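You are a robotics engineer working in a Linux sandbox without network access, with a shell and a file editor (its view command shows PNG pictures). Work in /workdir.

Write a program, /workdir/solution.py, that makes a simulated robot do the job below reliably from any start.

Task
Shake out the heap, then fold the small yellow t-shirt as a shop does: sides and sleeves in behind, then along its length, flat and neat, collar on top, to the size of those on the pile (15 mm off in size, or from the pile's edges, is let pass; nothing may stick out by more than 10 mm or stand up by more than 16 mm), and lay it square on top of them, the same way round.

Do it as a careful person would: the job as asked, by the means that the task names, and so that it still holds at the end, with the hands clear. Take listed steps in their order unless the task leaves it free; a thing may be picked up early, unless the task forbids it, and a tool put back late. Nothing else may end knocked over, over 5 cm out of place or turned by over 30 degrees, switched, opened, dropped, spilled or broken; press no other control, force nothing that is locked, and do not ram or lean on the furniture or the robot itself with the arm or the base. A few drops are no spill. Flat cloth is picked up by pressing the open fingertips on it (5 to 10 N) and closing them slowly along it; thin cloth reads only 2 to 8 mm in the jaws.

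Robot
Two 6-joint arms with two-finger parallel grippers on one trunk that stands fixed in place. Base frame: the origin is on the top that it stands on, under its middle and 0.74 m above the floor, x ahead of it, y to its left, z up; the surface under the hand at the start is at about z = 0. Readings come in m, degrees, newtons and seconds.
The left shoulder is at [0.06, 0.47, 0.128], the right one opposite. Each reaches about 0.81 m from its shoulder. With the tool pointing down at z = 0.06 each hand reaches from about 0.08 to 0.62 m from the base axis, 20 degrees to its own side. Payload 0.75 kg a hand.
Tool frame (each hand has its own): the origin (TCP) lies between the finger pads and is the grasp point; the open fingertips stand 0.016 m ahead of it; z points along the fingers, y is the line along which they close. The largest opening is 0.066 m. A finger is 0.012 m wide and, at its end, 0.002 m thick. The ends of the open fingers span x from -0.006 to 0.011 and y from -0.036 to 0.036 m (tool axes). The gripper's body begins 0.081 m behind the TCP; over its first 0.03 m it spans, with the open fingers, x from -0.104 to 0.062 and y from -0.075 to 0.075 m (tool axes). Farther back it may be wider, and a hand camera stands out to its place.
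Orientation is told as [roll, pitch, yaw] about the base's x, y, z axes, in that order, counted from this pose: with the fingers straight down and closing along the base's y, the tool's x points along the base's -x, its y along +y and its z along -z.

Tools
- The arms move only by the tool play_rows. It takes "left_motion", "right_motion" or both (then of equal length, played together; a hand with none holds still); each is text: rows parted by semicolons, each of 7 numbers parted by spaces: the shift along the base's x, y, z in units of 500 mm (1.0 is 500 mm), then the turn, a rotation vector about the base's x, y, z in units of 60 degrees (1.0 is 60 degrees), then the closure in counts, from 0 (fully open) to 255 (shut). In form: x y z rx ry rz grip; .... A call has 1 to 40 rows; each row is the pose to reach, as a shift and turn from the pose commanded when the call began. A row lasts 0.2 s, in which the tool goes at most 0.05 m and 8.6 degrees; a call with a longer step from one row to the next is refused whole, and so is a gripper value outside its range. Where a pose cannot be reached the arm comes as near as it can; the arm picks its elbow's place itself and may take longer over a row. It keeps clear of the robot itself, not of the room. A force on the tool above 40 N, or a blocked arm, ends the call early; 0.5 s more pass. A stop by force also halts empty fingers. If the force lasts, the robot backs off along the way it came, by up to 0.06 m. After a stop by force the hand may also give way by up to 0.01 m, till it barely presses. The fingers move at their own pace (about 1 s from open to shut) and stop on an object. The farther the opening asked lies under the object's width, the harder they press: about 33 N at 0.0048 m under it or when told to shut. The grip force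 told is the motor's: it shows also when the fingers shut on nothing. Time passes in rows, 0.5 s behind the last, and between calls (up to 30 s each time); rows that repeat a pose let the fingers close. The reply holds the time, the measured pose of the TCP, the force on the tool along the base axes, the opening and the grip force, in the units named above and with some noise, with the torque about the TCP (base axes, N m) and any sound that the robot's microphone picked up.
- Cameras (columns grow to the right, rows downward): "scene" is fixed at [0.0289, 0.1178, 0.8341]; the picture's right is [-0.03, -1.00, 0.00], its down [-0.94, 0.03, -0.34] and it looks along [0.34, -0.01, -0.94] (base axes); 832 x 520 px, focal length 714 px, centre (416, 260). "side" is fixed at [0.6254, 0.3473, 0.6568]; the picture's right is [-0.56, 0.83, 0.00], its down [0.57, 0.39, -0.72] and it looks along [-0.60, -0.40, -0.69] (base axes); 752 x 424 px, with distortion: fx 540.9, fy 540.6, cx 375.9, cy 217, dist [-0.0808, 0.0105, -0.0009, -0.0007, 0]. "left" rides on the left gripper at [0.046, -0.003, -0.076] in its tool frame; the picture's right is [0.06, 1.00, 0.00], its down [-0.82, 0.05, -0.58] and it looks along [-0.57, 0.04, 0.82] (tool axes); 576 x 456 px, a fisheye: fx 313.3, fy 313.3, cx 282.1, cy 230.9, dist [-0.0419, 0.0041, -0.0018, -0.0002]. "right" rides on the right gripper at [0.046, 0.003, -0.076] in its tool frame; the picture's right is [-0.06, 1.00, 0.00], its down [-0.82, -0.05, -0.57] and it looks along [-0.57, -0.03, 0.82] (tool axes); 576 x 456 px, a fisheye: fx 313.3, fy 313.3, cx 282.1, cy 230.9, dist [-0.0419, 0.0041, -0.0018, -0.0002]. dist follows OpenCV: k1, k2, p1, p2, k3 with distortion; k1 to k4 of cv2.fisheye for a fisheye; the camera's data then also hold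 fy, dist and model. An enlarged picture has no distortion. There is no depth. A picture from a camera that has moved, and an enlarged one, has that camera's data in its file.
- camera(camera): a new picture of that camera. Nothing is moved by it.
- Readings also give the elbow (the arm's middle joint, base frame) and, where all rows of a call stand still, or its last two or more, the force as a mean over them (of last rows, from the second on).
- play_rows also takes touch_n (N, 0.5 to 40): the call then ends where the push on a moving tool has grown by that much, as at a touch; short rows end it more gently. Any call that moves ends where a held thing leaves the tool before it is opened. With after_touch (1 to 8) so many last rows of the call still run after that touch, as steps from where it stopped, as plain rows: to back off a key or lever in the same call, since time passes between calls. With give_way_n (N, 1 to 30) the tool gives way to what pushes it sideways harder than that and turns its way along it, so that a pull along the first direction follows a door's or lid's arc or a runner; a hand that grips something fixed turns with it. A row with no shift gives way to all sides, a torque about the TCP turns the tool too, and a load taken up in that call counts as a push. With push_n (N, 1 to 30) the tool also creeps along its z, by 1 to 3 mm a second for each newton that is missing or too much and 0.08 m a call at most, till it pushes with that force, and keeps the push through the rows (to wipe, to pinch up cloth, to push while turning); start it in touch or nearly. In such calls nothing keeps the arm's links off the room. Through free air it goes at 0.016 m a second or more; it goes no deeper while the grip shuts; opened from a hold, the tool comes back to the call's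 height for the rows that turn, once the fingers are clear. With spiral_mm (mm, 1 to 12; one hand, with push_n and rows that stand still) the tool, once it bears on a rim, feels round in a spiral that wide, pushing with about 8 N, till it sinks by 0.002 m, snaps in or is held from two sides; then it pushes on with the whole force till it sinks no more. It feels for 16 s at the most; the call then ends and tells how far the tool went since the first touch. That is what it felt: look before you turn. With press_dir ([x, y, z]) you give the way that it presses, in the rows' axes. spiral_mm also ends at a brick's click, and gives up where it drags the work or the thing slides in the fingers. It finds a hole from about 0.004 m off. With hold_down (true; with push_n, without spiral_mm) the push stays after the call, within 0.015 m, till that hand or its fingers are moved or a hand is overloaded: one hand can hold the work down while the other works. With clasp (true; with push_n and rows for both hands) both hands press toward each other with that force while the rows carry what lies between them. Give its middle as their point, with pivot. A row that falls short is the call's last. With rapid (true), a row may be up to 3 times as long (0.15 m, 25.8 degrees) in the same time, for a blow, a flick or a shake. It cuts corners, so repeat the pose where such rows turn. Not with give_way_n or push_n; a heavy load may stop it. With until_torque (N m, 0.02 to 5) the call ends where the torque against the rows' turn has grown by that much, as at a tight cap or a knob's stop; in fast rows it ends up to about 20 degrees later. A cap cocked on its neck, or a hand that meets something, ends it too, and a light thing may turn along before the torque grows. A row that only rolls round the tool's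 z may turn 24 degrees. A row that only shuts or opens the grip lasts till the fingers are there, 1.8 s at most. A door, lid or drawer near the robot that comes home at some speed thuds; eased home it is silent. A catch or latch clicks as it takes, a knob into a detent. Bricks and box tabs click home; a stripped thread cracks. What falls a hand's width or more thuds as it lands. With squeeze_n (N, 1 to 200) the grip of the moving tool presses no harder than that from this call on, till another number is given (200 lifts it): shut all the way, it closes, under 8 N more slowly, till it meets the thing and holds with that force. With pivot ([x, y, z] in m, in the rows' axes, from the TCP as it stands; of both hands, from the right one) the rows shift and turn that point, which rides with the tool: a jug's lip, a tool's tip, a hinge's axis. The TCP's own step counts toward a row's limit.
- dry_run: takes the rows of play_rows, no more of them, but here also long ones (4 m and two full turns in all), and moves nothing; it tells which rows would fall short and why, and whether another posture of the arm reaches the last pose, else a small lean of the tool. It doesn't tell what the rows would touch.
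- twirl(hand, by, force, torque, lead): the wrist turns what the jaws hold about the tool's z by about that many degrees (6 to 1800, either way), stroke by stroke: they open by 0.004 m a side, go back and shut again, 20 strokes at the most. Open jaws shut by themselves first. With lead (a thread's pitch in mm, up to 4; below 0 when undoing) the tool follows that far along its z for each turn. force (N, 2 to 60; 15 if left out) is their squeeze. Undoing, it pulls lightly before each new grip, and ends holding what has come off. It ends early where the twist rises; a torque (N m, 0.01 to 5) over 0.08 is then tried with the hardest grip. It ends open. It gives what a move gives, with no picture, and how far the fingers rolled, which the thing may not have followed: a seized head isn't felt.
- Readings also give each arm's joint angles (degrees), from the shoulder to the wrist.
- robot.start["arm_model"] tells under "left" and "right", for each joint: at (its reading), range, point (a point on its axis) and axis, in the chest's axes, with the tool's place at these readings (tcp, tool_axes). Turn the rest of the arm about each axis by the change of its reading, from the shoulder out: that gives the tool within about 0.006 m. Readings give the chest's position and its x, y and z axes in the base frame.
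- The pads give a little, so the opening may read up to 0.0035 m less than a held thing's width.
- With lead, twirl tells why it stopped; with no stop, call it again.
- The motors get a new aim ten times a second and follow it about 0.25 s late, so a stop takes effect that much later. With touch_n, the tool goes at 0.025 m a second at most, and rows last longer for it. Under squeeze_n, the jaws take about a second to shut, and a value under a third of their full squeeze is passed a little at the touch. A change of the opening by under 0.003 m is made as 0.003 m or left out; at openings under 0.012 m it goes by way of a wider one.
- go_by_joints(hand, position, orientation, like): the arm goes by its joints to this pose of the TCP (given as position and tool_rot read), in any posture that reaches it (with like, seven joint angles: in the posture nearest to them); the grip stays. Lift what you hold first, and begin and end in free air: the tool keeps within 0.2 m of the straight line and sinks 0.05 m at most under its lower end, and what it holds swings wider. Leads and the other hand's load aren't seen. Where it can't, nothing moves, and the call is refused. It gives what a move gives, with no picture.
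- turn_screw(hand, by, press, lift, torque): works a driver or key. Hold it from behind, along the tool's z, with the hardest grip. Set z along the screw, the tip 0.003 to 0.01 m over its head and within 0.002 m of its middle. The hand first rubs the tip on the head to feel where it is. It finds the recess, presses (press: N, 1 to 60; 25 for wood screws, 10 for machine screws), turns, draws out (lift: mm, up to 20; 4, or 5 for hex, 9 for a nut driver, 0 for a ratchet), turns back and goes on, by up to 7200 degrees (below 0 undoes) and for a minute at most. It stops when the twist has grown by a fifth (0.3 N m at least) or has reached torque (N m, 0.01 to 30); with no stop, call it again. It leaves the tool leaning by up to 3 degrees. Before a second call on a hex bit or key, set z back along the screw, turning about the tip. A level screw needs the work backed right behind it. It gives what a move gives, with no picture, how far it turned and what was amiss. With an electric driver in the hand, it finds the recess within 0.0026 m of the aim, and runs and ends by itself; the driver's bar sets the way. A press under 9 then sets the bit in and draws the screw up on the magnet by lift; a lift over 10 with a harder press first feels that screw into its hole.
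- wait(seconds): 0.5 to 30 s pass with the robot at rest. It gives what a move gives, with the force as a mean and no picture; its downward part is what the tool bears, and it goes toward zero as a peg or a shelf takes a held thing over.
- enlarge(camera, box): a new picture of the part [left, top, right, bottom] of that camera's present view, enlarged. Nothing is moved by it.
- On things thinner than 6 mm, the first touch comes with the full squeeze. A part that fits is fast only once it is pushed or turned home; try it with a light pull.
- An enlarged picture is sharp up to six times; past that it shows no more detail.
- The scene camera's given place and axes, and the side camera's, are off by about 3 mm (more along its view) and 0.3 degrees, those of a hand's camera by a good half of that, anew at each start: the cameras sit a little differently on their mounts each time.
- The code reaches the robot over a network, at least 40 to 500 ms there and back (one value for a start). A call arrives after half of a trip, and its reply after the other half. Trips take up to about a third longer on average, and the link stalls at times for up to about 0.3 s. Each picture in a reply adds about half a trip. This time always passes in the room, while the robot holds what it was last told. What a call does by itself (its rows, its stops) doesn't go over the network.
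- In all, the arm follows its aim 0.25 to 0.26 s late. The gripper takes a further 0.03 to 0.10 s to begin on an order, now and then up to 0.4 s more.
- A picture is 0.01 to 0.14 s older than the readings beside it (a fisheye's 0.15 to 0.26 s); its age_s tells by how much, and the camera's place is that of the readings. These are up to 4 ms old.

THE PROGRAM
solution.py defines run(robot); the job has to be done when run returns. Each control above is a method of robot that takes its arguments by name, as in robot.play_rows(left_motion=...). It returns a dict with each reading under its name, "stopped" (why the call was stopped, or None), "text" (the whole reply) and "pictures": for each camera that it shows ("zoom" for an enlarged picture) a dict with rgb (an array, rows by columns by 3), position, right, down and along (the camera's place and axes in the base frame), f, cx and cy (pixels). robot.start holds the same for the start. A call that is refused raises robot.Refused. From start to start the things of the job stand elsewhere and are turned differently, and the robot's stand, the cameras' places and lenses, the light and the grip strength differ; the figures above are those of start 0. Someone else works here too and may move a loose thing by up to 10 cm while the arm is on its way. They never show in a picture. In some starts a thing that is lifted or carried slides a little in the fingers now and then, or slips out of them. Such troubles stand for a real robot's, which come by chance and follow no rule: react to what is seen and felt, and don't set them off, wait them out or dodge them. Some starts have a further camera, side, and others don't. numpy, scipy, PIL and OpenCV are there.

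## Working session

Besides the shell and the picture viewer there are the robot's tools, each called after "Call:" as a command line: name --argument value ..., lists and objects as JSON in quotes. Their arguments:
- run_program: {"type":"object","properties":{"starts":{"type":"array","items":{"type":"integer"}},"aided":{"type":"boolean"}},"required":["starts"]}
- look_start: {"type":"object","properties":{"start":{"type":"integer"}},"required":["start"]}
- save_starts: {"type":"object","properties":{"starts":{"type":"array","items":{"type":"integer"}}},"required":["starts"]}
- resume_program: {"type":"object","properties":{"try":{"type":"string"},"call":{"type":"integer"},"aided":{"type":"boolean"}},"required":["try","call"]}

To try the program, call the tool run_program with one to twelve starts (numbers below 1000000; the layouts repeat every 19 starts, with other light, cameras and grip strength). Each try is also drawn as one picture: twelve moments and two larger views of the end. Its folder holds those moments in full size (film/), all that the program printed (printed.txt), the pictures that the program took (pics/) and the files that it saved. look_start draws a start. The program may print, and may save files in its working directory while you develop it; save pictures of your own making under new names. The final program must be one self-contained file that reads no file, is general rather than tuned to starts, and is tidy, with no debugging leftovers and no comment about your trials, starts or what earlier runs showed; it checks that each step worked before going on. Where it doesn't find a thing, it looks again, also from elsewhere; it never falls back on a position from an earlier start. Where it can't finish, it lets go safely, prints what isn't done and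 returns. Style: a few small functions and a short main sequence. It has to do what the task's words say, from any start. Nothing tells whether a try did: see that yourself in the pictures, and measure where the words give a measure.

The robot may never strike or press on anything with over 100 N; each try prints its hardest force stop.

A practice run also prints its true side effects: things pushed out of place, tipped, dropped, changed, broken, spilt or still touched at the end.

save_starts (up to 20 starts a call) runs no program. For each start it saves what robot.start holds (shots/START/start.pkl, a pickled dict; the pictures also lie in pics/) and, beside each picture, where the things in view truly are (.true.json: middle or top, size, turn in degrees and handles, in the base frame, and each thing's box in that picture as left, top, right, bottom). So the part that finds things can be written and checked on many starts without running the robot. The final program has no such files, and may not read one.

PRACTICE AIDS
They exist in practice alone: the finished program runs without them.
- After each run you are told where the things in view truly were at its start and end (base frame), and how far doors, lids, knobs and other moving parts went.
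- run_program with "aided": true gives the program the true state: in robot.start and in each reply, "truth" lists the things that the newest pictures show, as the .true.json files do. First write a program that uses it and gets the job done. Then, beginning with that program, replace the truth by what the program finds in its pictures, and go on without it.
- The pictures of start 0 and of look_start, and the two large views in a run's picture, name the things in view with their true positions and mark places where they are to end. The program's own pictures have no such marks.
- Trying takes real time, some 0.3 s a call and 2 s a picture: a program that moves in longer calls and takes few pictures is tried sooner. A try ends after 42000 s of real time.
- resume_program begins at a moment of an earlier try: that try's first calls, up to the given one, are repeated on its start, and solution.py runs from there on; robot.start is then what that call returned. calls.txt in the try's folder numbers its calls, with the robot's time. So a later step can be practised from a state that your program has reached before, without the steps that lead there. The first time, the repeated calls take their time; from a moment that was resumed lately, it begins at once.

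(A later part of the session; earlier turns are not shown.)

```bash
cd /workdir; cat dev/core.py
```

```text
from contextlib import suppress

import cv2
import numpy as np
from scipy import ndimage, optimize
from scipy.spatial.transform import Rotation as Rot

HANDS = ('left', 'right')
SIDE = {'left': 1, 'right': -1}
DOWN = np.array([0.0, 0.0, -1.0])
TIP = 0.016                      # fingertips ahead of the TCP
UPPER, FORE, HAND = 0.306, 0.30, 0.20
JAWS = 0.066
LEANS = np.array(sorted(np.arange(-40, 100, 0.5), key=abs))


class Mishap(Exception):
    """A step did not go as planned."""


# ---------------------------------------------------------------- geometry

def unit(v):
    return np.asarray(v, float) / (np.linalg.norm(v, axis=-1, keepdims=True) + 1e-12)


def dist(a, b):
    return np.linalg.norm(np.subtract(a, b), axis=-1)


def heading(v):
    return np.degrees(np.arctan2(v[1], v[0]))


def toward(deg):
    return np.array([np.cos(np.radians(deg)), np.sin(np.radians(deg))])


def near_angle(deg, to, period=360):
    return to + (deg - to + period / 2) % period - period / 2


def placed(frame, points):
    """Points given as (ahead, left) in a frame (x, y, heading), in the base frame."""
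    return np.asarray(points) @ [toward(frame[2]), toward(frame[2] + 90)] + frame[:2]


def within(frame, points):
    return (np.asarray(points) - frame[:2]) @ np.transpose([toward(frame[2]), toward(frame[2] + 90)])


def shifted(frame, ahead, left):
    return np.array([*placed(frame, (ahead, left)), frame[2]])


def close_to(frame, goal, metres, degrees):
    return dist(frame[:2], goal[:2]) < metres and abs(frame[2] - goal[2]) < degrees


def dotted(corners, gap=0.01):
    return np.vstack([np.linspace(a, b, max(1, round(dist(a, b) / gap)), endpoint=False)
                      for a, b in zip(corners[:-1], corners[1:])])


# ---------------------------------------------------------------- arms

def spot(xy, z, yaw, tilt=(0, 0)):
    """A waypoint: the fingertips' place, the yaw, and the way the fingers lean (degrees along x, y)."""
    return np.array([xy[0], xy[1], z, yaw, tilt[0], tilt[1]], float)


def tilted(tilt):
    return Rot.from_rotvec(np.asarray(tilt) @ [[0, -1, 0], [1, 0, 0]], degrees=True)


class Arms:
    """Moves the fingertips along waypoints, leaning the tool outward as far as the reach needs."""

    def __init__(self, robot):
        self.robot, self.reading = robot, robot.start
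        self.shoulder = {h: np.add(robot.start['chest position'], robot.start['arm_model'][h]['point'][1])
                         for h in HANDS}
        self.gap = {h: JAWS for h in HANDS}
        self.pose, self.spot = {}, {}
        for h in HANDS:
            self.take_reading(h)

    def fingertips(self, h):
        rot = Rot.from_euler('xyz', self.reading[h + '_tool_rot'], True)
        return self.reading[h + '_position'] + TIP * rot.apply(DOWN), rot

    def take_reading(self, h):
        tips, rot = self.fingertips(h)
        z = rot.apply(DOWN)
        tilt = unit(z[:2]) * np.degrees(np.arccos(min(1, -z[2])))
        yaw = (tilted(tilt).inv() * rot).as_rotvec(degrees=True)[2]
        self.pose[h], self.spot[h] = (tips - TIP * z, rot), spot(tips, tips[2], near_angle(yaw, self.azimuth(h, tips)), tilt)

    def assume(self, h, w):
        """Count further moves from this waypoint."""
        self.pose[h], self.spot[h] = self.pose_at(h, w), w

    def azimuth(self, h, xy):
        return heading(xy[:2] - self.shoulder[h][:2])

    def radius(self, h, xy):
        return dist(xy[:2], self.shoulder[h][:2])

    def pose_at(self, h, w):
        rots = tilted(w[4:] + LEANS[:, None] * toward(self.azimuth(h, w)))
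        z = rots.apply(DOWN)
        wrist = w[:3] - (HAND + TIP) * z - self.shoulder[h]
        d = np.linalg.norm(wrist, axis=1)
        rise = np.arcsin(wrist[:, 2] / d) + np.arccos(np.minimum(1, (UPPER ** 2 + d ** 2 - FORE ** 2) / (2 * UPPER * d)))
        elbow = UPPER * np.c_[unit(wrist[:, :2]) * np.cos(rise)[:, None], np.sin(rise)]
        beyond = np.maximum(0, d - 0.585)
        cramped = ((unit(wrist - elbow) * z).sum(1) < -0.5) | (rise > np.radians(111))
        k = np.argmin(beyond + cramped)
        return w[:3] - TIP * z[k] - beyond[k] * unit(wrist[k]), rots[k] * Rot.from_euler('z', w[3], True)

    def call(self, control, hands, **arguments):
        try:
            self.reading = control(**arguments)
        except self.robot.Refused as refusal:
            for h in hands:
                self.take_reading(h)
            raise Mishap(f'a move was refused: {refusal}')

    def play(self, rows, **options):
        """rows: for each hand a list of (waypoint, opening)."""
        empty = not any(map(self.holds, rows)) or 'push_n' in options
        for first in range(0, len(next(iter(rows.values()))), 40):
            motions = {}
            for h in rows:
                (p0, rot0), lines = self.pose[h], []
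                for self.spot[h], self.gap[h] in rows[h][first:first + 40]:
                    p, rot = self.pose[h] = self.pose_at(h, self.spot[h])
                    numbers = [*(p - p0) / 0.5, *(rot * rot0.inv()).as_rotvec(degrees=True) / 60]
                    lines.append(' '.join(f'{v:.5f}' for v in numbers) + f' {255 * (1 - self.gap[h] / JAWS):.0f}')
                motions[h + '_motion'] = '; '.join(lines)
            self.call(self.robot.play_rows, rows, **motions, **options)
            if self.reading['stopped'] or 'out of reach' in self.reading['text']:
                for h in rows:
                    self.take_reading(h)
            if self.reading['stopped'] and not (empty and 'left the tool' in self.reading['stopped']):
                raise Mishap(self.reading['stopped'])

    def move(self, ways, step=0.045, gap=None, **options):
        """ways: for each hand as many waypoints; step: the longest row, for all legs or leg by leg."""
        rows = {h: [self.spot[h]] for h in ways}
        most = np.radians(24 if options.get('rapid') else 8)
        for leg, longest in enumerate(np.broadcast_to(step, len(next(iter(ways.values()))))):
            for n in range(1, 80):
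                lines = {h: np.linspace(rows[h][-1], ways[h][leg], n + 1) for h in ways}
                poses = [[self.pose_at(h, w) for w in lines[h]] for h in ways]
                if all(dist(a[0], b[0]) <= longest and (b[1] * a[1].inv()).magnitude() <= most
                       for line in poses for a, b in zip(line, line[1:])):
                    break
            for h in ways:
                rows[h].extend(lines[h][1:])
        self.play({h: [(w, self.gap[h] if gap is None else gap) for w in rows[h][1:]] for h in ways}, **options)

    def jump(self, h, w):
        self.assume(h, w)
        p, rot = self.pose[h]
        self.call(self.robot.go_by_joints, [h], hand=h, position=p.tolist(), orientation=rot.as_euler('xyz', True).tolist())

    def holds(self, h):
        return 0.0004 < self.reading[h + '_grip_width'] and self.gap[h] == 0

    def lag(self, h):
        return np.r_[self.pose[h][0] - self.reading[h + '_position'], 0, 0, 0]


PARK = {'left': spot((0.28, 0.47), 0.2, 0), 'right': spot((0.2, -0.3), 0.2, 50)}


def raised(w, z):
    return spot(w, z, w[3], w[4:])


def park(arms, hands=HANDS):
    arms.move({h: [raised(arms.spot[h], max(0.13, arms.spot[h][2])), PARK[h]] for h in hands})
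    for h in hands:
        arms.jump(h, PARK[h])


def let_go(arms, hands=HANDS, gap=0.04):
    arms.play({h: [(arms.spot[h], gap)] for h in hands})


def clear_hands(arms):
    let_go(arms, gap=0.05)
    park(arms)


def rocked(w, degrees):
    return spot(w, w[2], w[3], w[4:] + degrees * toward(w[3] + 90))


def level(arms, h, w, play):
    """The waypoint, leant and if need be turned so that the fingertips are level and can rock by so many degrees."""
    def uneven(choice):
        return abs(sum(arms.pose_at(h, rocked(choice, degrees))[1].apply([0, 1, 0])[2] for degrees in (play, -play)))
    swing = near_angle(arms.azimuth(h, w), w[3], 180) - w[3]
    choices = [spot(w, w[2], yaw, w[4:] + lean * toward(yaw)) for yaw in w[3] + swing * np.linspace(0, 1, 7)
               for lean in sorted(range(-35, 36, 5), key=abs)]
    return next((c for c in choices if uneven(c) < (0.04 if play else 0.12)), w)


def settle(arms, spots):
    """Feel the cloth with either fingertip in turn; gives the waypoints at which both bear on it alike."""
    spots, felt = {h: w + arms.lag(h) * [1, 1, 0, 0, 0, 0] for h, w in spots.items()}, []
    arms.move({h: [raised(rocked(w, 7), w[2] + up) for up in (0.025, 0.011)] for h, w in spots.items()}, 0.01)
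    for h, w in spots.items():
        arms.assume(h, rocked(w, 7))
    for rows in [7] * 7, [3.5, 0, -3.5] + [-7] * 4:
        arms.move({h: [rocked(w, degrees) for degrees in rows] for h, w in spots.items()}, push_n=5, press_dir=DOWN.tolist())
        felt.append({h: arms.fingertips(h) for h in spots})
    for h, w in spots.items():
        (z0, slope0), (z1, slope1) = ((tips[h][0][2], tips[h][1].apply([0, 1, 0])[2]) for tips in felt)
        spots[h] = rocked(w, 7 * np.clip((z1 - z0) / (arms.gap[h] / 2 + 0.002) / (abs(slope1 - slope0) + 1e-6), -1, 1))
        note('settle', h, z0 * 1000, z1 * 1000, np.degrees([slope0, slope1]), spots[h][4:] - w[4:], (felt[1][h][0][:2] - w[:2]) * 1000)  # DBG
    return spots


def shut(arms, spots, push):
    for _ in range(3):
        arms.play({h: [(v, arms.gap[h]) for v in ((arms.spot[h] + w) / 2, w, w, w, w)] + [(w, 0)] for h, w in spots.items()},
                  push_n=push, press_dir=DOWN.tolist())
        if not arms.reading['stopped']:
            break


def touch_down(arms, spots, gap, evenly):
    spots = {h: level(arms, h, raised(w, w[2] + 0.003), 7 * evenly) for h, w in spots.items()}
    arms.move({h: [raised(w, 0.13), raised(w, w[2] + 0.03), raised(w, w[2] + 0.03 * evenly)] for h, w in spots.items()},
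              [0.048, 0.045, 0.015], gap)
    return settle(arms, spots) if evenly else spots


def pinch(arms, spots, gap=0.04, middle=None, evenly=False):
    """Press the open fingertips on the cloth and shut them; after a miss try wider, and nearer the middle if given."""
    spots = touch_down(arms, spots, gap, evenly)
    for wider in 0.008, 0.016, 0.016:
        shut(arms, spots, 8)
        spots = {h: w for h, w in spots.items() if arms.reading[h + '_grip_width'] < 0.0012}
        if not spots:
            return
        arms.play({h: [(raised(w, w[2] + 0.045), opening) for opening in (0, 0, min(JAWS, gap + wider))] for h, w in spots.items()})
        if middle is not None:
            spots = {h: np.r_[w[:2] + 0.01 * unit(middle - w[:2]), w[2:]] for h, w in spots.items()}
        arms.move({h: [w] for h, w in spots.items()}, 0.015)
    raise Mishap('the fingers caught no cloth')


def posed(hold, frame, z=0, shift=(0, 0), tilt=(0, 0)):
    """The hands' waypoints for a hold, which gives them within a frame."""
    return {h: spot(placed(frame, w[:2] + shift), w[2] + z, w[3] + frame[2], placed((0, 0, frame[2]), w[4:] + tilt))
            for h, w in hold.items()}


def carry(arms, hold, stations, step=0.04, trim=0, **options):
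    """Move a hold through stations; trim is the share of the hands' present lag to make up for."""
    arms.move({h: [posed(hold, *station)[h] + trim * arms.lag(h) for station in stations] for h in hold}, step, **options)
    if any(arms.gap[h] == 0 and not arms.holds(h) for h in hold):
        raise Mishap('the cloth slipped from the fingers')


# ---------------------------------------------------------------- seeing

def project(cam, points):
    d = np.asarray(points, float) - cam['position']
    x, y, z = d @ cam['right'], d @ cam['down'], d @ cam['along']
    if cam.get('model') == 'fisheye':
        r = np.hypot(x, y) + 1e-9
        a = np.arctan2(r, z)
        s = a * np.polyval([*cam['dist'][::-1], 1], a * a) / r
    else:
        s = 1 / np.maximum(z, 1e-3)
        if cam.get('model') == 'radial':
            s = s * np.polyval([*cam['dist'][1::-1], 1], (x * x + y * y) * s * s)
    return np.stack([cam['f'] * x * s + cam['cx'], cam['f'] * y * s + cam['cy']], -1)


MAP_CORNER, MAP_SIZE = np.array([0.70, 0.65]), (900, 660)      # a plan of the table, 1 mm a pixel


def to_map(xy):
    return (MAP_CORNER - xy)[..., ::-1] * 1000


def from_map(uv):
    return MAP_CORNER - np.asarray(uv)[..., ::-1] / 1000


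GRID = from_map(np.dstack(np.meshgrid(*map(np.arange, MAP_SIZE))))


def plan_view(cam, z, grid=GRID):
    uv = project(cam, np.dstack([grid, np.full(grid.shape[:2], z)]))
    return cv2.remap(cam['rgb'], uv.astype('f4'), None, cv2.INTER_LINEAR)


def sample(plan, xy):
    return ndimage.map_coordinates(plan, np.moveaxis(to_map(xy), -1, 0)[::-1], order=1, mode='nearest')


def largest(maybe, sure):
    maybe = cv2.morphologyEx(maybe.astype('u1'), cv2.MORPH_OPEN, np.ones((3, 3)))
    n, parts = cv2.connectedComponents(cv2.morphologyEx(maybe, cv2.MORPH_CLOSE, np.ones((5, 5))))
    sizes = np.bincount(parts[sure & (parts > 0)], minlength=n)
    return ndimage.binary_fill_holes((parts == np.argmax(sizes)) & (sizes.max() > 2000))


def channels(rgb, blur):
    return cv2.GaussianBlur(rgb.astype('f4'), (0, 0), blur).transpose(2, 0, 1)


def yellowness(rgb, blur):
    r, g, b = channels(rgb, blur)
    return (np.minimum(r, g) - b) / (np.maximum(r, g) + 12) * ((g > 0.45 * r) & (g < 1.1 * r))


def yellow(plan, first):
    """The largest yellow patch; pale or glaring cloth counts where the table looked paler in the first plan."""
    now, table = yellowness(plan, 1), yellowness(first, 2)
    table[ndimage.maximum_filter(table, 21) > 0.45] = 0
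    least = ndimage.maximum_filter(table, 7).clip(0.04) + np.interp(plan[..., 0], [170, 215], [0.2, 0.07])
    return largest((now > 0.38) | (now > least) & (abs(GRID[..., 1] - 0.07) < 0.25), now > 0.38)


def green(plan, _):
    r, g, b = channels(plan, 2)
    tint = (g - 0.65 * r - 0.35 * b) / (g + 6)
    mask = (tint > np.median(tint[g > 0]) + 0.1) & (GRID[..., 1] > 0)
    return largest(mask, mask)


class Patch:
    """A shape on the table: its outline, and the distance from it (negative inside)."""

    def __init__(self, mask):
        self.area = mask.sum() / 1e6
        self.middle = GRID[mask].mean(0)
        self.outline = from_map(max(cv2.findContours(mask.astype('u1'), cv2.RETR_EXTERNAL, cv2.CHAIN_APPROX_NONE)[0], key=len)[:, 0])
        self.field = (ndimage.distance_transform_edt(~mask) - ndimage.distance_transform_edt(mask)) / 1000

    def off(self, xy):
        return sample(self.field, xy)

    def nearest(self, xy):
        return self.outline[np.argmin(dist(self.outline, xy))]

    def tip(self, score, inset=0.016):
        """A point just inside the outline where the score is highest."""
        end = self.outline[np.argmax(score)]
        return end + inset * unit(GRID[(dist(GRID, end) < 0.035) & (self.field < 0)].mean(0) - end)


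class Pattern:
    """A symmetric outline, given by the named parts of its left half, in order from far to near."""

    def __init__(self, **half):
        half = {name: dotted(corners, 0.005 if name == 'collar' else 0.012) for name, corners in half.items()}
        self.parts = {name: np.vstack([points, points * [1, -1]]) for name, points in half.items()}
        line = np.vstack(list(half.values()))
        beside = line + 0.022 * unit(np.gradient(line, axis=0)) @ [[0, -1], [1, 0]]
        self.points, self.around = (np.vstack([points, points * [1, -1]]) for points in (line, beside[::2]))

    def fit(self, patch, headings=range(-180, 180, 4)):
        """The frame in which the pattern best matches the patch, and how much of each part matches."""
        def misfit(angle):
            on, around = (placed((0, 0, angle), points) for points in (self.points, self.around))
            origins = np.vstack([patch.outline[::6] - anchor for anchor in (on[0], on[-1])])
            cost = (np.minimum(abs(patch.off(origins[:, None] + on)), 0.015).mean(1)
                    + np.clip(0.008 - patch.off(origins[:, None] + around), 0, 0.025).mean(1))
            return cost.min(), *origins[np.argmin(cost)], angle
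        frame = optimize.least_squares(lambda f: patch.off(placed(f, self.points)), min(map(misfit, headings))[1:],
                                       loss='cauchy', f_scale=0.004, x_scale=[0.01, 0.01, 3]).x
        return frame, {name: np.mean(abs(patch.off(placed(frame, part))) < 0.01) for name, part in self.parts.items()}


# The flat shirt as (ahead, left) from the top of its collar, and a folded one from its middle.
CUFF, ARMPIT, HEM = (-0.105, 0.232), (-0.168, 0.147), (-0.385, 0.145)
SHIRT = Pattern(collar=[(-0.011, 0), (-0.008, 0.03), (0, 0.05), (-0.012, 0.06), (-0.02, 0.077)],
                shoulders=[(-0.02, 0.077), (-0.042, 0.125), (-0.07, 0.18)],
                sleeves=[(-0.07, 0.18), CUFF, (-0.178, 0.184), ARMPIT], sides=[ARMPIT, HEM], hem=[HEM, (HEM[0], 0)])
BODY = Pattern(sides=[(-0.22, HEM[1]), HEM], hem=[HEM, (HEM[0], 0)])
FOLDED = Pattern(collar=[(0.089, 0), (0.09, 0.03), (0.094, 0.046), (0.087, 0.054), (0.08, 0.073), (0.068, 0.084)],
                 sides=[(0.068, 0.084), (0.053, 0.085), (-0.078, 0.08)],
                 fold=[(-0.078, 0.08), (-0.091, 0.066), (-0.098, 0.018), (-0.098, 0)])
```

```bash
cd /workdir; head -c 29000 dev/job.py
```

```text
CAMERAS = ('scene', 'side', 'left')
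FIRST = {}                       # the fixed cameras' pictures before anything is moved


def usable(arms, cameras=CAMERAS):
    return [c for c in cameras if (not arms.holds(c) if c in HANDS else c in arms.robot.start['pictures'])]


def look(arms, camera, about=None, width=None):
    """A picture, enlarged to a width round the place if one is given; a hand goes there for it and comes back."""
    if camera in HANDS:
        back, view = arms.spot[camera], spot((max(0.24, about[0] - 0.1), np.clip(about[1], 0.05, 0.48)), 0.27, 0)
        arms.move({camera: [raised(back, 0.2), view, view]}, gap=JAWS)
    picture = arms.robot.camera(camera=camera)['pictures'][camera]
    if width:
        size = np.array(picture['rgb'].shape[1::-1])
        half = size * min(0.5, width / 2 * picture['f'] / dist(about, picture['position']) / size[0])
        uv = np.clip(project(picture, about), half, size - half)
        picture = arms.robot.enlarge(camera=camera, box=[int(v) for v in (*(uv - half), *(uv + half))])['pictures']['zoom']
    if camera in HANDS:
        arms.move({camera: [raised(back, 0.2), back]})
    return picture


def see(arms, colour, z, cameras=CAMERAS, about=(0.38, 0.08)):
    """The patch of that colour, whose edges lie at height z; further cameras fill in what the first one misses."""
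    mask, blind = np.zeros(GRID.shape[:2], bool), True
    for camera in usable(arms, cameras):
        picture = look(arms, camera, about)
        plan, first = plan_view(picture, z), plan_view(FIRST.get(camera, picture), z)
        in_view = ndimage.binary_erosion(ndimage.binary_fill_holes(plan.any(-1)), iterations=3, border_value=1)
        mask = mask | blind & in_view & colour(plan, first)
        if mask.any():
            blind, about = blind & ~in_view, GRID[mask].mean(0)
            if not (blind & ndimage.binary_dilation(mask, iterations=2)).any():
                break
    mask = largest(mask, mask)
    if not mask.any():
        raise Mishap(f'nothing {colour.__name__} is in sight')
    return Patch(mask)


def edges(patch, frame, aheads):
    """Where the patch's left and right edges lie within the frame, at places along it."""
    ahead, left = within(frame, patch.outline).T
    return np.array([[end(left[abs(ahead - a) < 0.003], initial=0) for a in aheads] for end in (np.max, np.min)])


def bounds(patch, facing):
    """The frame and the size of the rectangle round the patch that is parallel to its middle line."""
    frame = np.array([*patch.middle, facing])
    for _ in range(2):
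        along = np.linspace(-0.35, 0.3, 20) * np.ptp(within(frame, patch.outline)[:, 0])
        frame[2] += np.degrees(np.polyfit(along, edges(patch, frame, along).mean(0), 1)[0])
    seen = within(frame, patch.outline)
    return shifted(frame, *(seen.max(0) + seen.min(0)) / 2), np.ptp(seen, axis=0)


def neckline(picture, frame, z, step=0.0005):
    """How clearly a seam curves as deep below the shirt's far end as the collar's does in front; None where it can't be seen."""
    plan = plan_view(picture, z, placed(frame, np.dstack(np.mgrid[0.03:-0.12:-step, 0.09:-0.09:-step])))
    cloth = yellowness(plan, 2) > 0.25
    edge = np.argmax(largest(cloth, cloth).any(1))
    if not 10 < edge < 130 or not plan[edge - 10, 180].any() or cloth[edge + 80:edge + 160, 100:260].mean() < 0.98:
        return None
    dark = ndimage.gaussian_filter(np.log(plan[edge:edge + 170, 70:290, 1] + 10.0), (1.3, 3), order=(2, 0))
    depth, middle, radius, across = np.mgrid[0.053:0.079:step, -0.028:0.028:29j, 0.035:0.06:4j, -0.026:0.026:27j]
    seams = ndimage.map_coordinates(dark, [(depth - across ** 2 / (2 * radius)) / step, (0.055 - middle - across) / step], order=1)
    return np.percentile(seams, 30, axis=-1).max() / np.median(abs(dark[80:]))


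def collar_on_top(arms, frame, z):
    """Whether the front of the collar shows, with no cloth beyond it; the frame lies at the collar's top."""
    for camera in usable(arms):
        clearness = neckline(look(arms, camera, [*placed(frame, (-0.05, 0)), z], 0.3), frame, z)
        note('collar', camera, str(clearness)[:5])  # DBG
        if clearness is not None:
            return clearness > 3
    raise Mishap('the collar is not in sight')


def pleat(picture, shirt, frame):
    """How clearly a pleat, or an edge that leaves a lower layer uncovered, runs along the folded shirt."""
    grid = np.dstack(np.mgrid[0.055:-0.11:-0.0005, 0.11:-0.11:-0.0005])
    plan, inside = plan_view(picture, 0.052, placed(frame, grid)), -shirt.off(placed(frame, grid))
    dark = ndimage.gaussian_filter(np.log(plan[..., 1] + 10.0), (8, 1.5), order=(0, 2))
    dark = dark[ndimage.minimum_filter(plan.any(-1), 41) & (inside > 0.012) & ((inside < 0.025) | (grid[..., 0] < 0.02))]
    return dark.max() / np.median(abs(dark)) if len(dark) else 0


# ---------------------------------------------------------------- shaking out

FLAT = np.array([0.515, 0.045, 0])         # where both hands reach both fold lines
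LANE = np.array([(0.15, -0.08), (0.6, 0.22)])


def draw_out(arms, over, lane):
    """Lift the shirt with the left hand, shake it and trail it along a lane."""
    h = 'left'
    high, dip, first = spot((0.27, 0.03), 0.58, -60), spot((0.27, 0.03), 0.48, -60), spot(lane[0], 0.48, -60)
    arms.move({h: [spot(over, 0.25, -60), high]})
    arms.move({h: [dip, high, dip, high, high]}, 0.14, rapid=True)
    arms.move({h: [raised(first, 0.5), first, first, spot((0.1, 0.9) @ lane, 0.06, -60), spot(lane[1], 0.02, -60)]},
              [0.04, 0.04, 0.04, 0.028, 0.014])
    if not arms.holds(h):
        raise Mishap('the cloth slipped from the fingers')


def trail(arms, shirt, xy):
    """Draw the shirt out from one point until it lies long; gives the end still held and the loose end."""
    h = 'left'
    for tries_left in 2, 1, 0:
        inward = GRID[(dist(GRID, shirt.nearest(xy)) < 0.05) & (shirt.field < 0)].mean(0)
        pinch(arms, {h: spot(xy, 0, near_angle(heading(inward - xy) + 90, arms.azimuth(h, xy), 180))}, middle=shirt.middle)
        draw_out(arms, (xy + shirt.middle) / 2, LANE)
        shirt = see(arms, yellow, 0.004)
        xy = shirt.tip(dist(shirt.outline, LANE[1]))
        note('rope', dist(xy, LANE[1]))  # DBG
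        if dist(xy, LANE[1]) > 0.33:
            return shirt, LANE[1], xy
        let_go(arms, [h], 0.045)
        arms.move({h: [spot(LANE[1], 0.13, -60)]})
    raise Mishap('the heap stays bunched')


def spread(arms, shirt, left, right):
    """Take the shirt by two points, shake it out between the hands and lay it down away from the robot."""
    yaw = {h: 0 if arms.holds(h) else -90 * SIDE[h] for h in HANDS}
    def hold(span):
        return {h: spot((0, SIDE[h] * span / 2), 0, yaw[h]) for h in HANDS}
    start, above = np.array([*(left + right) / 2, near_angle(heading(left - right) - 90, 0)]), np.array([0.3, 0.06, 0])
    pinch(arms, {h: w for h, w in posed(hold(dist(left, right)), start).items() if not arms.holds(h)}, middle=shirt.middle)
    carry(arms, hold(min(dist(left, right), 0.415)), [((start + above) / 2, 0.2)], 0.045)
    wide = hold(min(dist(left, right) + 0.03, 0.415))
    carry(arms, wide, [(above, 0.44)], 0.045)
    carry(arms, wide, [(above, 0.38, (0.07, 0)), (above, 0.45)] * 2 + [(above, 0.44)], 0.14, rapid=True)
    carry(arms, wide, [(above, z, (-0.15, 0)) for z in (0.4, 0.36, 0.33)] + [(above, 0.012, (0.24, 0))], [0.035] * 3 + [0.03])
    let_go(arms)
    park(arms)


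def lift_hem(arms, frame, corners, z):
    """Raise the hem so that the collar falls out, and draw the shirt back to the folding place."""
    def hold(inward):
        return {h: spot(corners[h] - (0, inward * SIDE[h]), 0, 0) for h in HANDS}
    bunched = np.clip((0.249 - dist(*corners.values())) / 2, 0, 0.012)
    lifted = hold(0.016 - bunched)
    pinch(arms, posed(hold(0.004), frame), 0.038, frame[:2])
    carry(arms, lifted, [(FLAT, 0.16, (0.21, 0)), (FLAT, 0.27, (0.28, 0)), (FLAT, 0.32, (0.37, 0)), (FLAT, z, (0.36, 0))])
    carry(arms, lifted, [(FLAT, 0.2, (0.18, 0)), (FLAT, 0.05, (0.05, 0), (15, 0)), (FLAT, 0.004, (0, 0), (15, 0))], [0.04, 0.04, 0.025])
    let_go(arms, gap=0.044)
    carry(arms, hold(-bunched), [(FLAT, 0.012, (-0.004, 0), (10, 0))], 0.01)
    park(arms)


def turn_over(arms, shirt, frame):
    """Swing the shirt a quarter turn by its sleeves, and spread it again with the hands changed over."""
    hold = {h: spot((-0.088, 0.158 * SIDE[h]), 0, -45 * SIDE[h]) for h in HANDS}
    swung = np.array([0.35, 0.01, -90])
    pinch(arms, posed(hold, frame), 0.038, shirt.middle)
    carry(arms, hold, [(frame, 0.15), (np.array([0.42, 0.08, -30]), 0.33), (swung, 0.33, (-0.05, 0)), (swung, 0.27, (-0.05, 0)),
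                       (swung, 0.012, (0.088, 0))], [0.04, 0.04, 0.04, 0.03, 0.03])
    let_go(arms)
    park(arms)
    shirt = see(arms, yellow, 0.004)
    spread(arms, shirt, *(shirt.tip(-dist(shirt.outline, placed(swung, (0.05, -0.35 * SIDE[h])))) for h in HANDS))


def lies_flat(shirt, frame, match, body, square):
    across = within(frame, shirt.outline)[:, 1]
    return (match['collar'] > 0.55 and match['collar'] + match['shoulders'] > 1.3 and min(square.values()) > 0.8
            and close_to(frame, body, 0.022, 5) and min(across.max(), -across.min()) > 0.16)


def loose_end(arms, shirt, turn):
    """A point that stands out from the heap; from turn to turn it is sought on other sides."""
    side, reach = [(-150, 0.6), (-150, 0.6), (-130, 0.69), (-150, 0.6), (-60, 0.66)][turn % 5]
    far = np.maximum(0, dist(shirt.outline, arms.shoulder['left'][:2]) - reach)
    core = shirt.outline.mean(0) - 0.1 * toward(side) * (shirt.area > 0.04)
    return shirt.tip(dist(shirt.outline, core) - 3 * far, 0.013)


def free_hem(shirt, body, square, just_spread):
    """The hem's corners within the body's frame, if they lie free toward the robot."""
    seen = within(body, shirt.outline)
    hem = {h: seen[np.argmax(seen @ [-1, SIDE[h]] - (seen[:, 0] > -0.3))] + (0.018, -0.018 * SIDE[h]) for h in HANDS}
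    opened = shirt.area > 0.095 or just_spread and 0.21 < dist(*hem.values()) < 0.28
    return abs(body[2]) < 35 and shirt.area > 0.066 and min(square.values()) > (0.5 if opened else 0.72) and hem


def free_cuffs(arms, shirt, frame, match):
    """The sleeves' ends, if the collar lies free toward the robot and both are within reach."""
    cuffs = [shirt.tip(shirt.outline @ toward(frame[2] - 75 * SIDE[h])) for h in HANDS]
    return (match['collar'] + match['shoulders'] > 1.4 and abs(frame[2]) > 105 and shirt.area > 0.055
            and dist(*cuffs) > 0.31 and all(arms.radius(h, xy) < 0.65 for h, xy in zip(HANDS, cuffs)) and cuffs)


def shake_out(arms):
    """Work until the shirt lies flat, front up, in the folding place; gives its shape and frame."""
    lifts, trails, last = 0, 0, None
    for _ in range(16):
        shirt = see(arms, yellow, 0.004)
        (frame, match), (body, square) = SHIRT.fit(shirt), BODY.fit(shirt, range(-24, 25, 4))
        note('fit', frame, list(match.values()), body, list(square.values()), shirt.area)  # DBG
        flat = lies_flat(shirt, frame, match, body, square) and close_to(frame, FLAT, 0.045, 8)
        if flat and collar_on_top(arms, frame, 0.005):
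            return shirt, frame
        hem, cuffs = free_hem(shirt, body, square, last == 'cuffs'), free_cuffs(arms, shirt, frame, match)
        try:
            if flat and last != 'mishap':
                lifts, last = 0, 'cuffs'
                turn_over(arms, shirt, frame)
            elif hem and lifts < 3 and last != 'mishap':
                lifts, last = lifts + 1, 'hem'
                lift_hem(arms, body, hem, (0.32, 0.38, 0.35)[lifts - 1])
            elif cuffs and last != 'mishap':
                lifts, last = 0, 'cuffs'
                spread(arms, shirt, *cuffs)
            else:
                lifts, trails, last = 0, trails + 1, 'trail'
                spread(arms, *trail(arms, shirt, loose_end(arms, shirt, trails - 1)))
        except Mishap as trouble:
            print(f'Taking a new hold: {trouble}.')
            clear_hands(arms)
            last = None if last == 'trail' else 'mishap'
    raise Mishap('the shirt would not lie flat')


# ---------------------------------------------------------------- folding

UPPER_HALF = 0.192                         # from the top of the collar to the fold across
STRIP = 0.147                              # the width with the sides folded in; it spreads to the pile's when folded across
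TAPER = 0.015                              # the fold lines close in toward the hem, so that it hides under the shoulders
PILE_SIZE, PILE_TOP = np.array([0.199, 0.18]), 0.041


class Setting:
    """A measure that is corrected by the errors seen on the cloth, less and less with each of them."""

    def __init__(self, value):
        self.value, self.weight = value, 0.7

    def correct(self, error):
        self.weight += 1
        self.value -= error / self.weight


def haste(arms):
    """From 0, while there is time to be particular, to 1, when no new attempt is begun."""
    return np.interp(arms.reading['time_s'], (1000, 2950), (0, 1))


def pair(half, left, right, ahead=0):
    """A hold from both sides, the fingers leaning inward by so many degrees."""
    return {'left': spot((ahead, half), 0, -90, (0, -left)), 'right': spot((ahead, -half), 0, 90, (0, right))}


def pat(arms, holds, frame, z, gap):
    """Press the creases down with the open fingertips, in each of the holds."""
    stations = [posed(holds[0], frame, z + 0.11)] + [posed(hold, frame, z + up) for hold in holds for up in (0.055, 0.018, 0, 0, 0.055)]
    arms.move({h: [station[h] for station in stations] for h in holds[0]}, 0.048, gap)


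def fold_side(arms, shirt, frame, goal, s, half):
    """Lift the shirt along a fold line, so that the side and sleeve hang, and lay it down over them."""
    line = np.arange(-0.45, 0.03, 0.001)
    line = line[shirt.off(placed(frame, np.c_[line, s * (half + TAPER * line)])) < 0]
    if len(line) < 320:
        raise Mishap('the shirt has not stayed flat')
    def hold(stretch, droop=0):
        ends = (line[-1] - 0.024 + stretch, 0), (line[0] + 0.02 - stretch, droop)
        return {h: spot((a, s * (half + TAPER * a + 0.55 * low)), -low, 0) for h, (a, low) in zip(HANDS[::s], ends)}
    def station(where, z, inward, tilt=0):
        return where, z, (0, -s * inward), (0, -s * tilt)
    pinch(arms, posed(hold(0), frame), 0.036, placed(frame, (-0.2, s * half)), evenly=True)
    carry(arms, hold(0.002, 0.045), [station(frame, 0.09, 0.06), station(goal, 0.163, 0.12)], 0.03)
    carry(arms, hold(0.002, 0.045), [station(goal, 0.163, 0.153)] * 3 + [station(goal, 0.132, 0.128)], 0.025, trim=1)
    carry(arms, hold(0.004), [station(goal, 0.05, 0.062, 15), station(goal, 0.016, 0.013, 28)], 0.02)
    let_go(arms, gap=0.02)
    carry(arms, hold(0.004), [station(goal, 0.06, -0.009, 25)], 0.018)
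    park(arms)
    return see(arms, yellow, 0.008)


def fold_sides(arms, shirt, frame, half):
    """Fold both sides and sleeves in behind, at that distance from the frame's middle; gives the strip that is left."""
    goal, along = np.array([FLAT[0], -0.004, 0]), np.linspace(-0.35, -0.06, 30)
    shirt = fold_side(arms, shirt, frame, goal, -1, half)
    middle = edges(shirt, goal, along)[1] + half + TAPER * along
    slope, offset = np.polyfit(along, middle, 1)
    frame = shifted(goal, 0, offset) + (0, 0, np.degrees(slope))
    note('edge', frame, np.ptp(middle - slope * along))  # DBG
    if np.ptp(middle - slope * along) > 0.022 or not close_to(frame, goal, 0.045, 10):
        raise Mishap('the first side is not folded straight')
    return fold_side(arms, shirt, frame, frame, 1, half)


def collar_offset(shirt, strip):
    """How far to the left of the strip's middle the collar lies."""
    shifts, collar = np.mgrid[0.17:0.22:0.002, -0.05:0.05:0.002].reshape(2, -1).T, SHIRT.parts['collar']
    points = placed(strip, collar[abs(collar[:, 1]) < 0.062] + shifts[:, None])
    return shifts[np.argmin(np.minimum(abs(shirt.off(points)), 0.006).mean(1)), 1] - 0.004


def check_strip(arms, shirt, middle, half):
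    strip, size = bounds(shirt, 0)
    widths = np.ptp(edges(shirt, strip, np.linspace(0.135, -0.155, 30)), axis=0)
    wide, lopsided = widths[:17].mean() - STRIP, collar_offset(shirt, strip)
    note('strip', strip, size, widths.min(), widths[:17].mean(), widths.max()); profile(shirt, strip, (0.15, 0.08, 0, -0.08, -0.17)); note('lopsided', lopsided, middle.value * 1000, half.value * 1000)  # DBG
    if widths.min() < 0.11 or size[0] < 0.365 or size[1] > 0.19:
        raise Mishap('the sides are not folded in')
    middle.correct(-np.clip(lopsided, -0.025, 0.025))
    half.correct(wide / 2)
    if abs(wide) > 0.011 + 0.004 * haste(arms) or abs(lopsided) > 0.019 + 0.01 * haste(arms) or size[1] > 0.176:
        raise Mishap('the sides are not folded in evenly')


def crease_sides(arms, shirt):
    strip, places = bounds(shirt, 0)[0], [0.125, 0.045, -0.035, -0.11, -0.162]
    widths = np.ptp(edges(shirt, strip, places), axis=0).clip(0.12)
    pat(arms, [pair(width / 2 - 0.016, 31, 33, a) for a, width in zip(places, widths)], strip, 0.002, 0.043)
    return strip


def sight_fingers(arms, strip):
    """Rest the fingertips on the shirt; gives how far from their readings the camera sees them."""
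    hold, around, seen = pair(0.036, 47, 47), np.dstack(np.mgrid[-0.05:0.05:0.00025, -0.05:0.05:0.00025]), []
    touch_down(arms, posed(hold, strip), JAWS, True)
    picture = look(arms, 'scene', [*strip[:2], 0], 0.3)
    for h in HANDS:
        middle, rot = arms.fingertips(h)
        tips = (middle + rot.apply([(0.003, s * (JAWS / 2 + 0.001), 0) for s in (1, -1)]))[:, :2]
        tint = yellowness(plan_view(picture, 0.006, tips[np.argmin(dist(tips, picture['position'][:2]))] + around), 2)
        dark = tint < 0.62 * np.percentile(tint, 80)
        pointed = ndimage.gaussian_filter(1.0 - dark, 24) * largest(dark, dark) * (abs(around) < (0.03, 0.02)).all(-1)
        if pointed.max() > 0.71:
            seen.append(around.reshape(-1, 2)[pointed.argmax()])
        note('sighted', h, around.reshape(-1, 2)[pointed.argmax()], pointed.max()); cv2.imwrite(f'tip{arms.robot.n:03d}{h}.png', (dark * 100 + pointed * 150)[::-1, ::-1].astype('u1'))  # DBG
    carry(arms, hold, [(strip, 0.06)], 0.02)
    park(arms)
    return 0.85 * np.mean(seen or [(0, 0)], axis=0)


def lay_down(arms, hold, frame):
    """Draw the hanging halves back over the pile's far edge, so that they land together, the hem half underneath."""
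    def station(ahead, z, tilt=0):
        return frame, PILE_TOP + z, (ahead, 0), (tilt, 0)
    for stations in [(0.11, 0.23), (0.143, 0.21)], [(0.145, 0.172), (0.115, 0.16)], [(0.06, 0.138)], [(-0.006, 0.097, 5)]:
        carry(arms, hold, [station(*numbers) for numbers in stations], 0.022, trim=1)
    carry(arms, hold, [station(-0.05, 0.05, 12), station(-0.07, 0.022, 20)], 0.022, trim=0.6)


def misplaced(arms, pile):
    """How far ahead and to the left of its place the collar end lies, and its width, as seen past the hands."""
    seen = within(pile, see(arms, yellow, 0.058, CAMERAS[:2]).outline)
    ahead, left = seen[seen[:, 0] > 0.02].T
    if len(left) == 0 or not 0.13 < np.ptp(left) < 0.23:
        return 0, 0, PILE_SIZE[1]
    note('misplaced', ahead.max(), left.min(), left.max())  # DBG
    return 0.75 * (ahead.max() - 0.105), (left.max() + left.min()) / 2 + 0.002, np.ptp(left)


def fold_onto(arms, shirt, pile, sighted):
    """Hang the strip from its middle and lay it on the pile, again and again till it lies square."""
    def hold(half):
        return {h: w + spot((0.002 * SIDE[h], 0) - sighted, 0, 0) for h, w in pair(half, 36, 47).items()}
    strip, size = bounds(shirt, 0)
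    note('strip1', strip, size); profile(shirt, strip, np.array([0.35, 0.15, -0.1, -0.35]) * size[0])  # DBG
    if size[0] < 0.365 or size[1] > 0.195 or abs(strip[2]) > 20:
        raise Mishap('the folded sides have come undone')
    crease = shifted(strip, size[0] / 2 - UPPER_HALF, edges(shirt, strip, (-0.035, 0, 0.035)).mean())
    pinch(arms, posed(hold(0.019), crease), 0.056, evenly=True)
    held = {h: raised(w, arms.fingertips(h)[0][2] - 0.007) for h, w in hold(0.018).items()}
    carry(arms, hold(0.017), [(crease, 0.06), (crease, 0.285)], 0.03)
    mend = np.array([0.006, 0.002, 0])
    for lays_left in 3, 2, 1, 0:
        aim = shifted(shifted(pile, mend[0] - 0.08, mend[1]) + (0, 0, mend[2]), 0.08, 0)
        lay_down(arms, held, aim)
        ahead, left, width = misplaced(arms, pile)
        if not lays_left or width > 0.196 or width > 0.167 and max(abs(ahead), abs(left)) < 0.0045:
            break
        carry(arms, held, [(aim, PILE_TOP + 0.06, (-0.04, 0), (12, 0)), (aim, PILE_TOP + 0.19, (0.07, 0))], 0.025, trim=1)
        mend = np.clip(mend - (ahead, 0.2 * left, 290 * left), (-0.01, -0.012, -7), (0.02, 0.016, 7))
    let_go(arms, gap=0.024)
    carry(arms, hold(0.035), [(aim, PILE_TOP + 0.07, (-0.095, 0), (15, 0))], 0.015, trim=1)
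    carry(arms, pair(0.12, 0, 0), [(aim, PILE_TOP + 0.14, (-0.07, 0))])
    park(arms)


def flatten(arms, pile):
    places = [(a, b) for a in (-0.053, 0.038) for b in (0, -0.03, 0.03, 0.059, -0.059)] + [(0.015, 0)]
    pat(arms, [{'left': spot(place, 0, -90)} for place in places], pile, PILE_TOP + 0.008, 0.048)
    park(arms, ['left'])


def check_fold(arms, shirt, pile, half):
    """Measure the folded shirt against the pile under it."""
    frame, size = bounds(shirt, pile[2])
    seen, across = within(pile, shirt.outline), within(frame, shirt.outline)[:, 1]
    overhang = np.array([seen.max(0), -seen.min(0)]) - PILE_SIZE / 2
    flare = abs(np.median(edges(shirt, frame, np.linspace(-0.075, 0.06, 28)), axis=1) - (across.max(), across.min()))
    print(f'Folded to {size[0] * 1000:.0f} x {size[1] * 1000:.0f} mm, up to {abs(overhang).max() * 1000:.0f} mm off the edges of the pile.')
    note('check', size - PILE_SIZE, overhang, flare, frame[2] - pile[2])  # DBG
    half.correct(np.clip(size[1] - PILE_SIZE[1] - 0.002, -0.025, 0.025) / 4)
    if max(*abs(size - PILE_SIZE), *flare, abs(overhang + 0.001).max()) > 0.0115 + 0.003 * haste(arms) or abs(frame[2] - pile[2]) > 7:
        raise Mishap('the folded shirt does not match the pile')
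    if pleat(look(arms, 'scene', [*pile[:2], 0.05], 0.42), shirt, frame) > 15:
        raise Mishap('the folded shirt does not lie smooth')
    if not collar_on_top(arms, shifted(pile, PILE_SIZE[0] / 2, 0), 0.055):
        raise Mishap('the collar does not lie neatly on top')


def take_off(arms, pile):
    """Take a badly laid shirt away from the pile and put it down beside it."""
    for _ in range(4):
        shirt = see(arms, yellow, 0.03)
        if shirt.off(pile[None, :2])[0] > 0.085:
            return
        xy, z = placed(pile, (0.045, -0.045)), PILE_TOP + 0.004
        if shirt.off(xy[None])[0] > -0.01:
            xy = shirt.tip(dist(shirt.outline, pile[:2]))
            z = z * (abs(within(pile, xy)) < PILE_SIZE / 2 + 0.02).all()
        with suppress(Mishap):
            pinch(arms, {'left': spot(xy, z, -60)}, middle=shirt.middle)
            draw_out(arms, xy, np.array([(0.15, -0.07), (0.5, -0.04)]))
        clear_hands(arms)


# ---------------------------------------------------------------- the pile

class Pile:
    """The folded shirts: the frame in which they lie, and the one in which they belong. The left hand moves them."""

    def __init__(self, arms):
        self.arms, self.home = arms, None
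        self.frame = np.array([*arms.shoulder['left'][:2] + (0.3, -0.05), 0])          # where the search begins

    def away(self):
        return self.home is not None and not close_to(self.frame, self.home, 0.036, 22)

    def find(self, colour):
        """Fit the outline of the top shirt, seen with the fixed cameras or else with the left hand's."""
        h, arms, about, facing = 'left', self.arms, self.frame, round(self.frame[2])
        aside = spot((0.11, 0.18), 0.1, -70) if about[1] > 0.26 else PARK[h]
        arms.move({h: [raised(arms.spot[h], 0.17), raised(aside, 0.17), aside, aside]}, gap=JAWS)
        for cameras in CAMERAS, [h], [h]:
            with suppress(Mishap):
                patch = see(arms, colour, 0.03 if colour is green else 0.05, cameras, about)
                about, (frame, match) = patch.middle, FOLDED.fit(patch, range(facing - 56, facing + 57, 4))
                note('pile', cameras[0], frame, list(match.values()), patch.area)  # DBG
                if patch.area > 0.025 and np.mean(list(match.values())) > (0.7 if colour is green else 0.5):
                    self.frame, self.home = frame, frame if self.home is None else self.home
                    return
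        raise Mishap('the pile is not to be found')

    def slide(self, goal, colour=green):
        """Slide the pile by pressing lightly on its top."""
        h, arms = 'left', self.arms
        self.find(colour)
        for slack in 0.02, 0.03, 0.036, 0.036:
            on, turn = spot(self.frame, PILE_TOP + (0.003 if colour is green else 0.012), -40), goal[2] - self.frame[2]
            arms.move({h: [raised(arms.spot[h], 0.15), raised(on, 0.13), raised(on, on[2] + 0.02), on]}, [0.048, 0.048, 0.045, 0.01], JAWS)
            self.frame = goal
            with suppress(Mishap):
                arms.move({h: [on] * 6 + [spot(goal, on[2], on[3] + turn)] * 2}, 0.014, push_n=11)
            park(arms, [h])
            self.find(colour)
            if close_to(self.frame, goal, slack, 12):
                return
        raise Mishap('the pile would not slide')

    def push(self, goal, way):
        """Push the pile along an arc by its lowest shirt; way is the side pushed toward, in degrees from the collar."""
        def behind(frame, back):
            facing = frame[2] + way
            return spot(frame[:2] - back * toward(facing), 0.012, frame[2] - way, 32 * toward(facing))
        h, arms, now, half = 'left', self.arms, self.frame, 0.085 if way else 0.094
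        bend = (now + goal) / 2
        bend[:2] = now[:2] + dist(now[:2], goal[:2]) / 2 * toward(now[2] + way)
        arc = [behind((1 - t) ** 2 * now + 2 * t * (1 - t) * bend + t * t * goal, half) for t in np.linspace(0, 1, 5)]
        start, off = behind(now, half + 0.035), raised(behind(goal, half + 0.035), 0.025)
        try:
            arms.move({h: [raised(arms.spot[h], 0.17), raised(start, 0.17), raised(start, 0.04), start]}, [0.048] * 3 + [0.015], JAWS)
            arms.move({h: arc + [arc[-1], off, raised(off, 0.17)]}, [0.012] + [0.018] * 6 + [0.045])
        except Mishap:
            arms.move({h: [arms.spot[h] + spot(-0.03 * toward(now[2] + way), 0.015, 0)]}, 0.015)
        self.frame = goal
        self.find(yellow)

    def push_home(self):
        """Push the pile back to its place from the side, which leaves the top shirt untouched."""
        if not self.away():
            return
        home, stalls = self.home, 0
        for _ in range(8):
            now = self.frame
            turn = np.clip(2 * heading(home - now) - 180 - now[2], home[2] - 8, home[2] + 8) - now[2]
            ahead, left = within(now + (0, 0, turn / 2), home[:2])
            note('return', now, home, turn, ahead, left)  # DBG
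            if dist(now[:2], home[:2]) < 0.025 or max(ahead, left) < 0.02 or stalls > 1:
                break
            if now[1] < 0.22:
                self.push(np.array([now[0] + 0.01, 0.265, now[2] + 8]), 90)
            elif ahead > min(0.03, left):
                self.push(shifted(now, ahead, 0), 0)
            else:
                self.push(np.array([*home[:2], now[2] + np.clip(turn - 5, -220 * left, 220 * left)]), 90)
            stalls += close_to(self.frame, now, 0.008, 5)
        if self.away():
            self.slide(home, yellow)


# ---------------------------------------------------------------- the job

def begin(arms, pile):
    """Bring the hands out of the cameras' way, and clear the folding place of an earlier attempt."""
    if FIRST:
        clear_hands(arms)
    else:
        for h in HANDS:
            arms.jump(h, PARK[h])
        FIRST.update({camera: look(arms, camera) for camera in usable(arms, CAMERAS[:2])})
    if pile.away():
        take_off(arms, pile.frame)
        pile.slide(pile.home)
        park(arms, ['left'])


def fold_shirt(arms, pile, middle, half):
    """From a heap to a folded shirt on the pile, which is drawn within reach of both hands for that."""
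    begin(arms, pile)
    shirt, frame = shake_out(arms)
    shirt = fold_sides(arms, shirt, shifted(frame, 0, middle.value), half.value)
    check_strip(arms, shirt, middle, half)
    strip = crease_sides(arms, shirt)
    sighted = sight_fingers(arms, strip)
    pile.slide(np.array([0.29, strip[1] + 0.186, -15]))
    fold_onto(arms, see(arms, yellow, 0.008), pile.frame, sighted)
    flatten(arms, pile.frame)
    check_fold(arms, see(arms, yellow, 0.052), pile.frame, h
```

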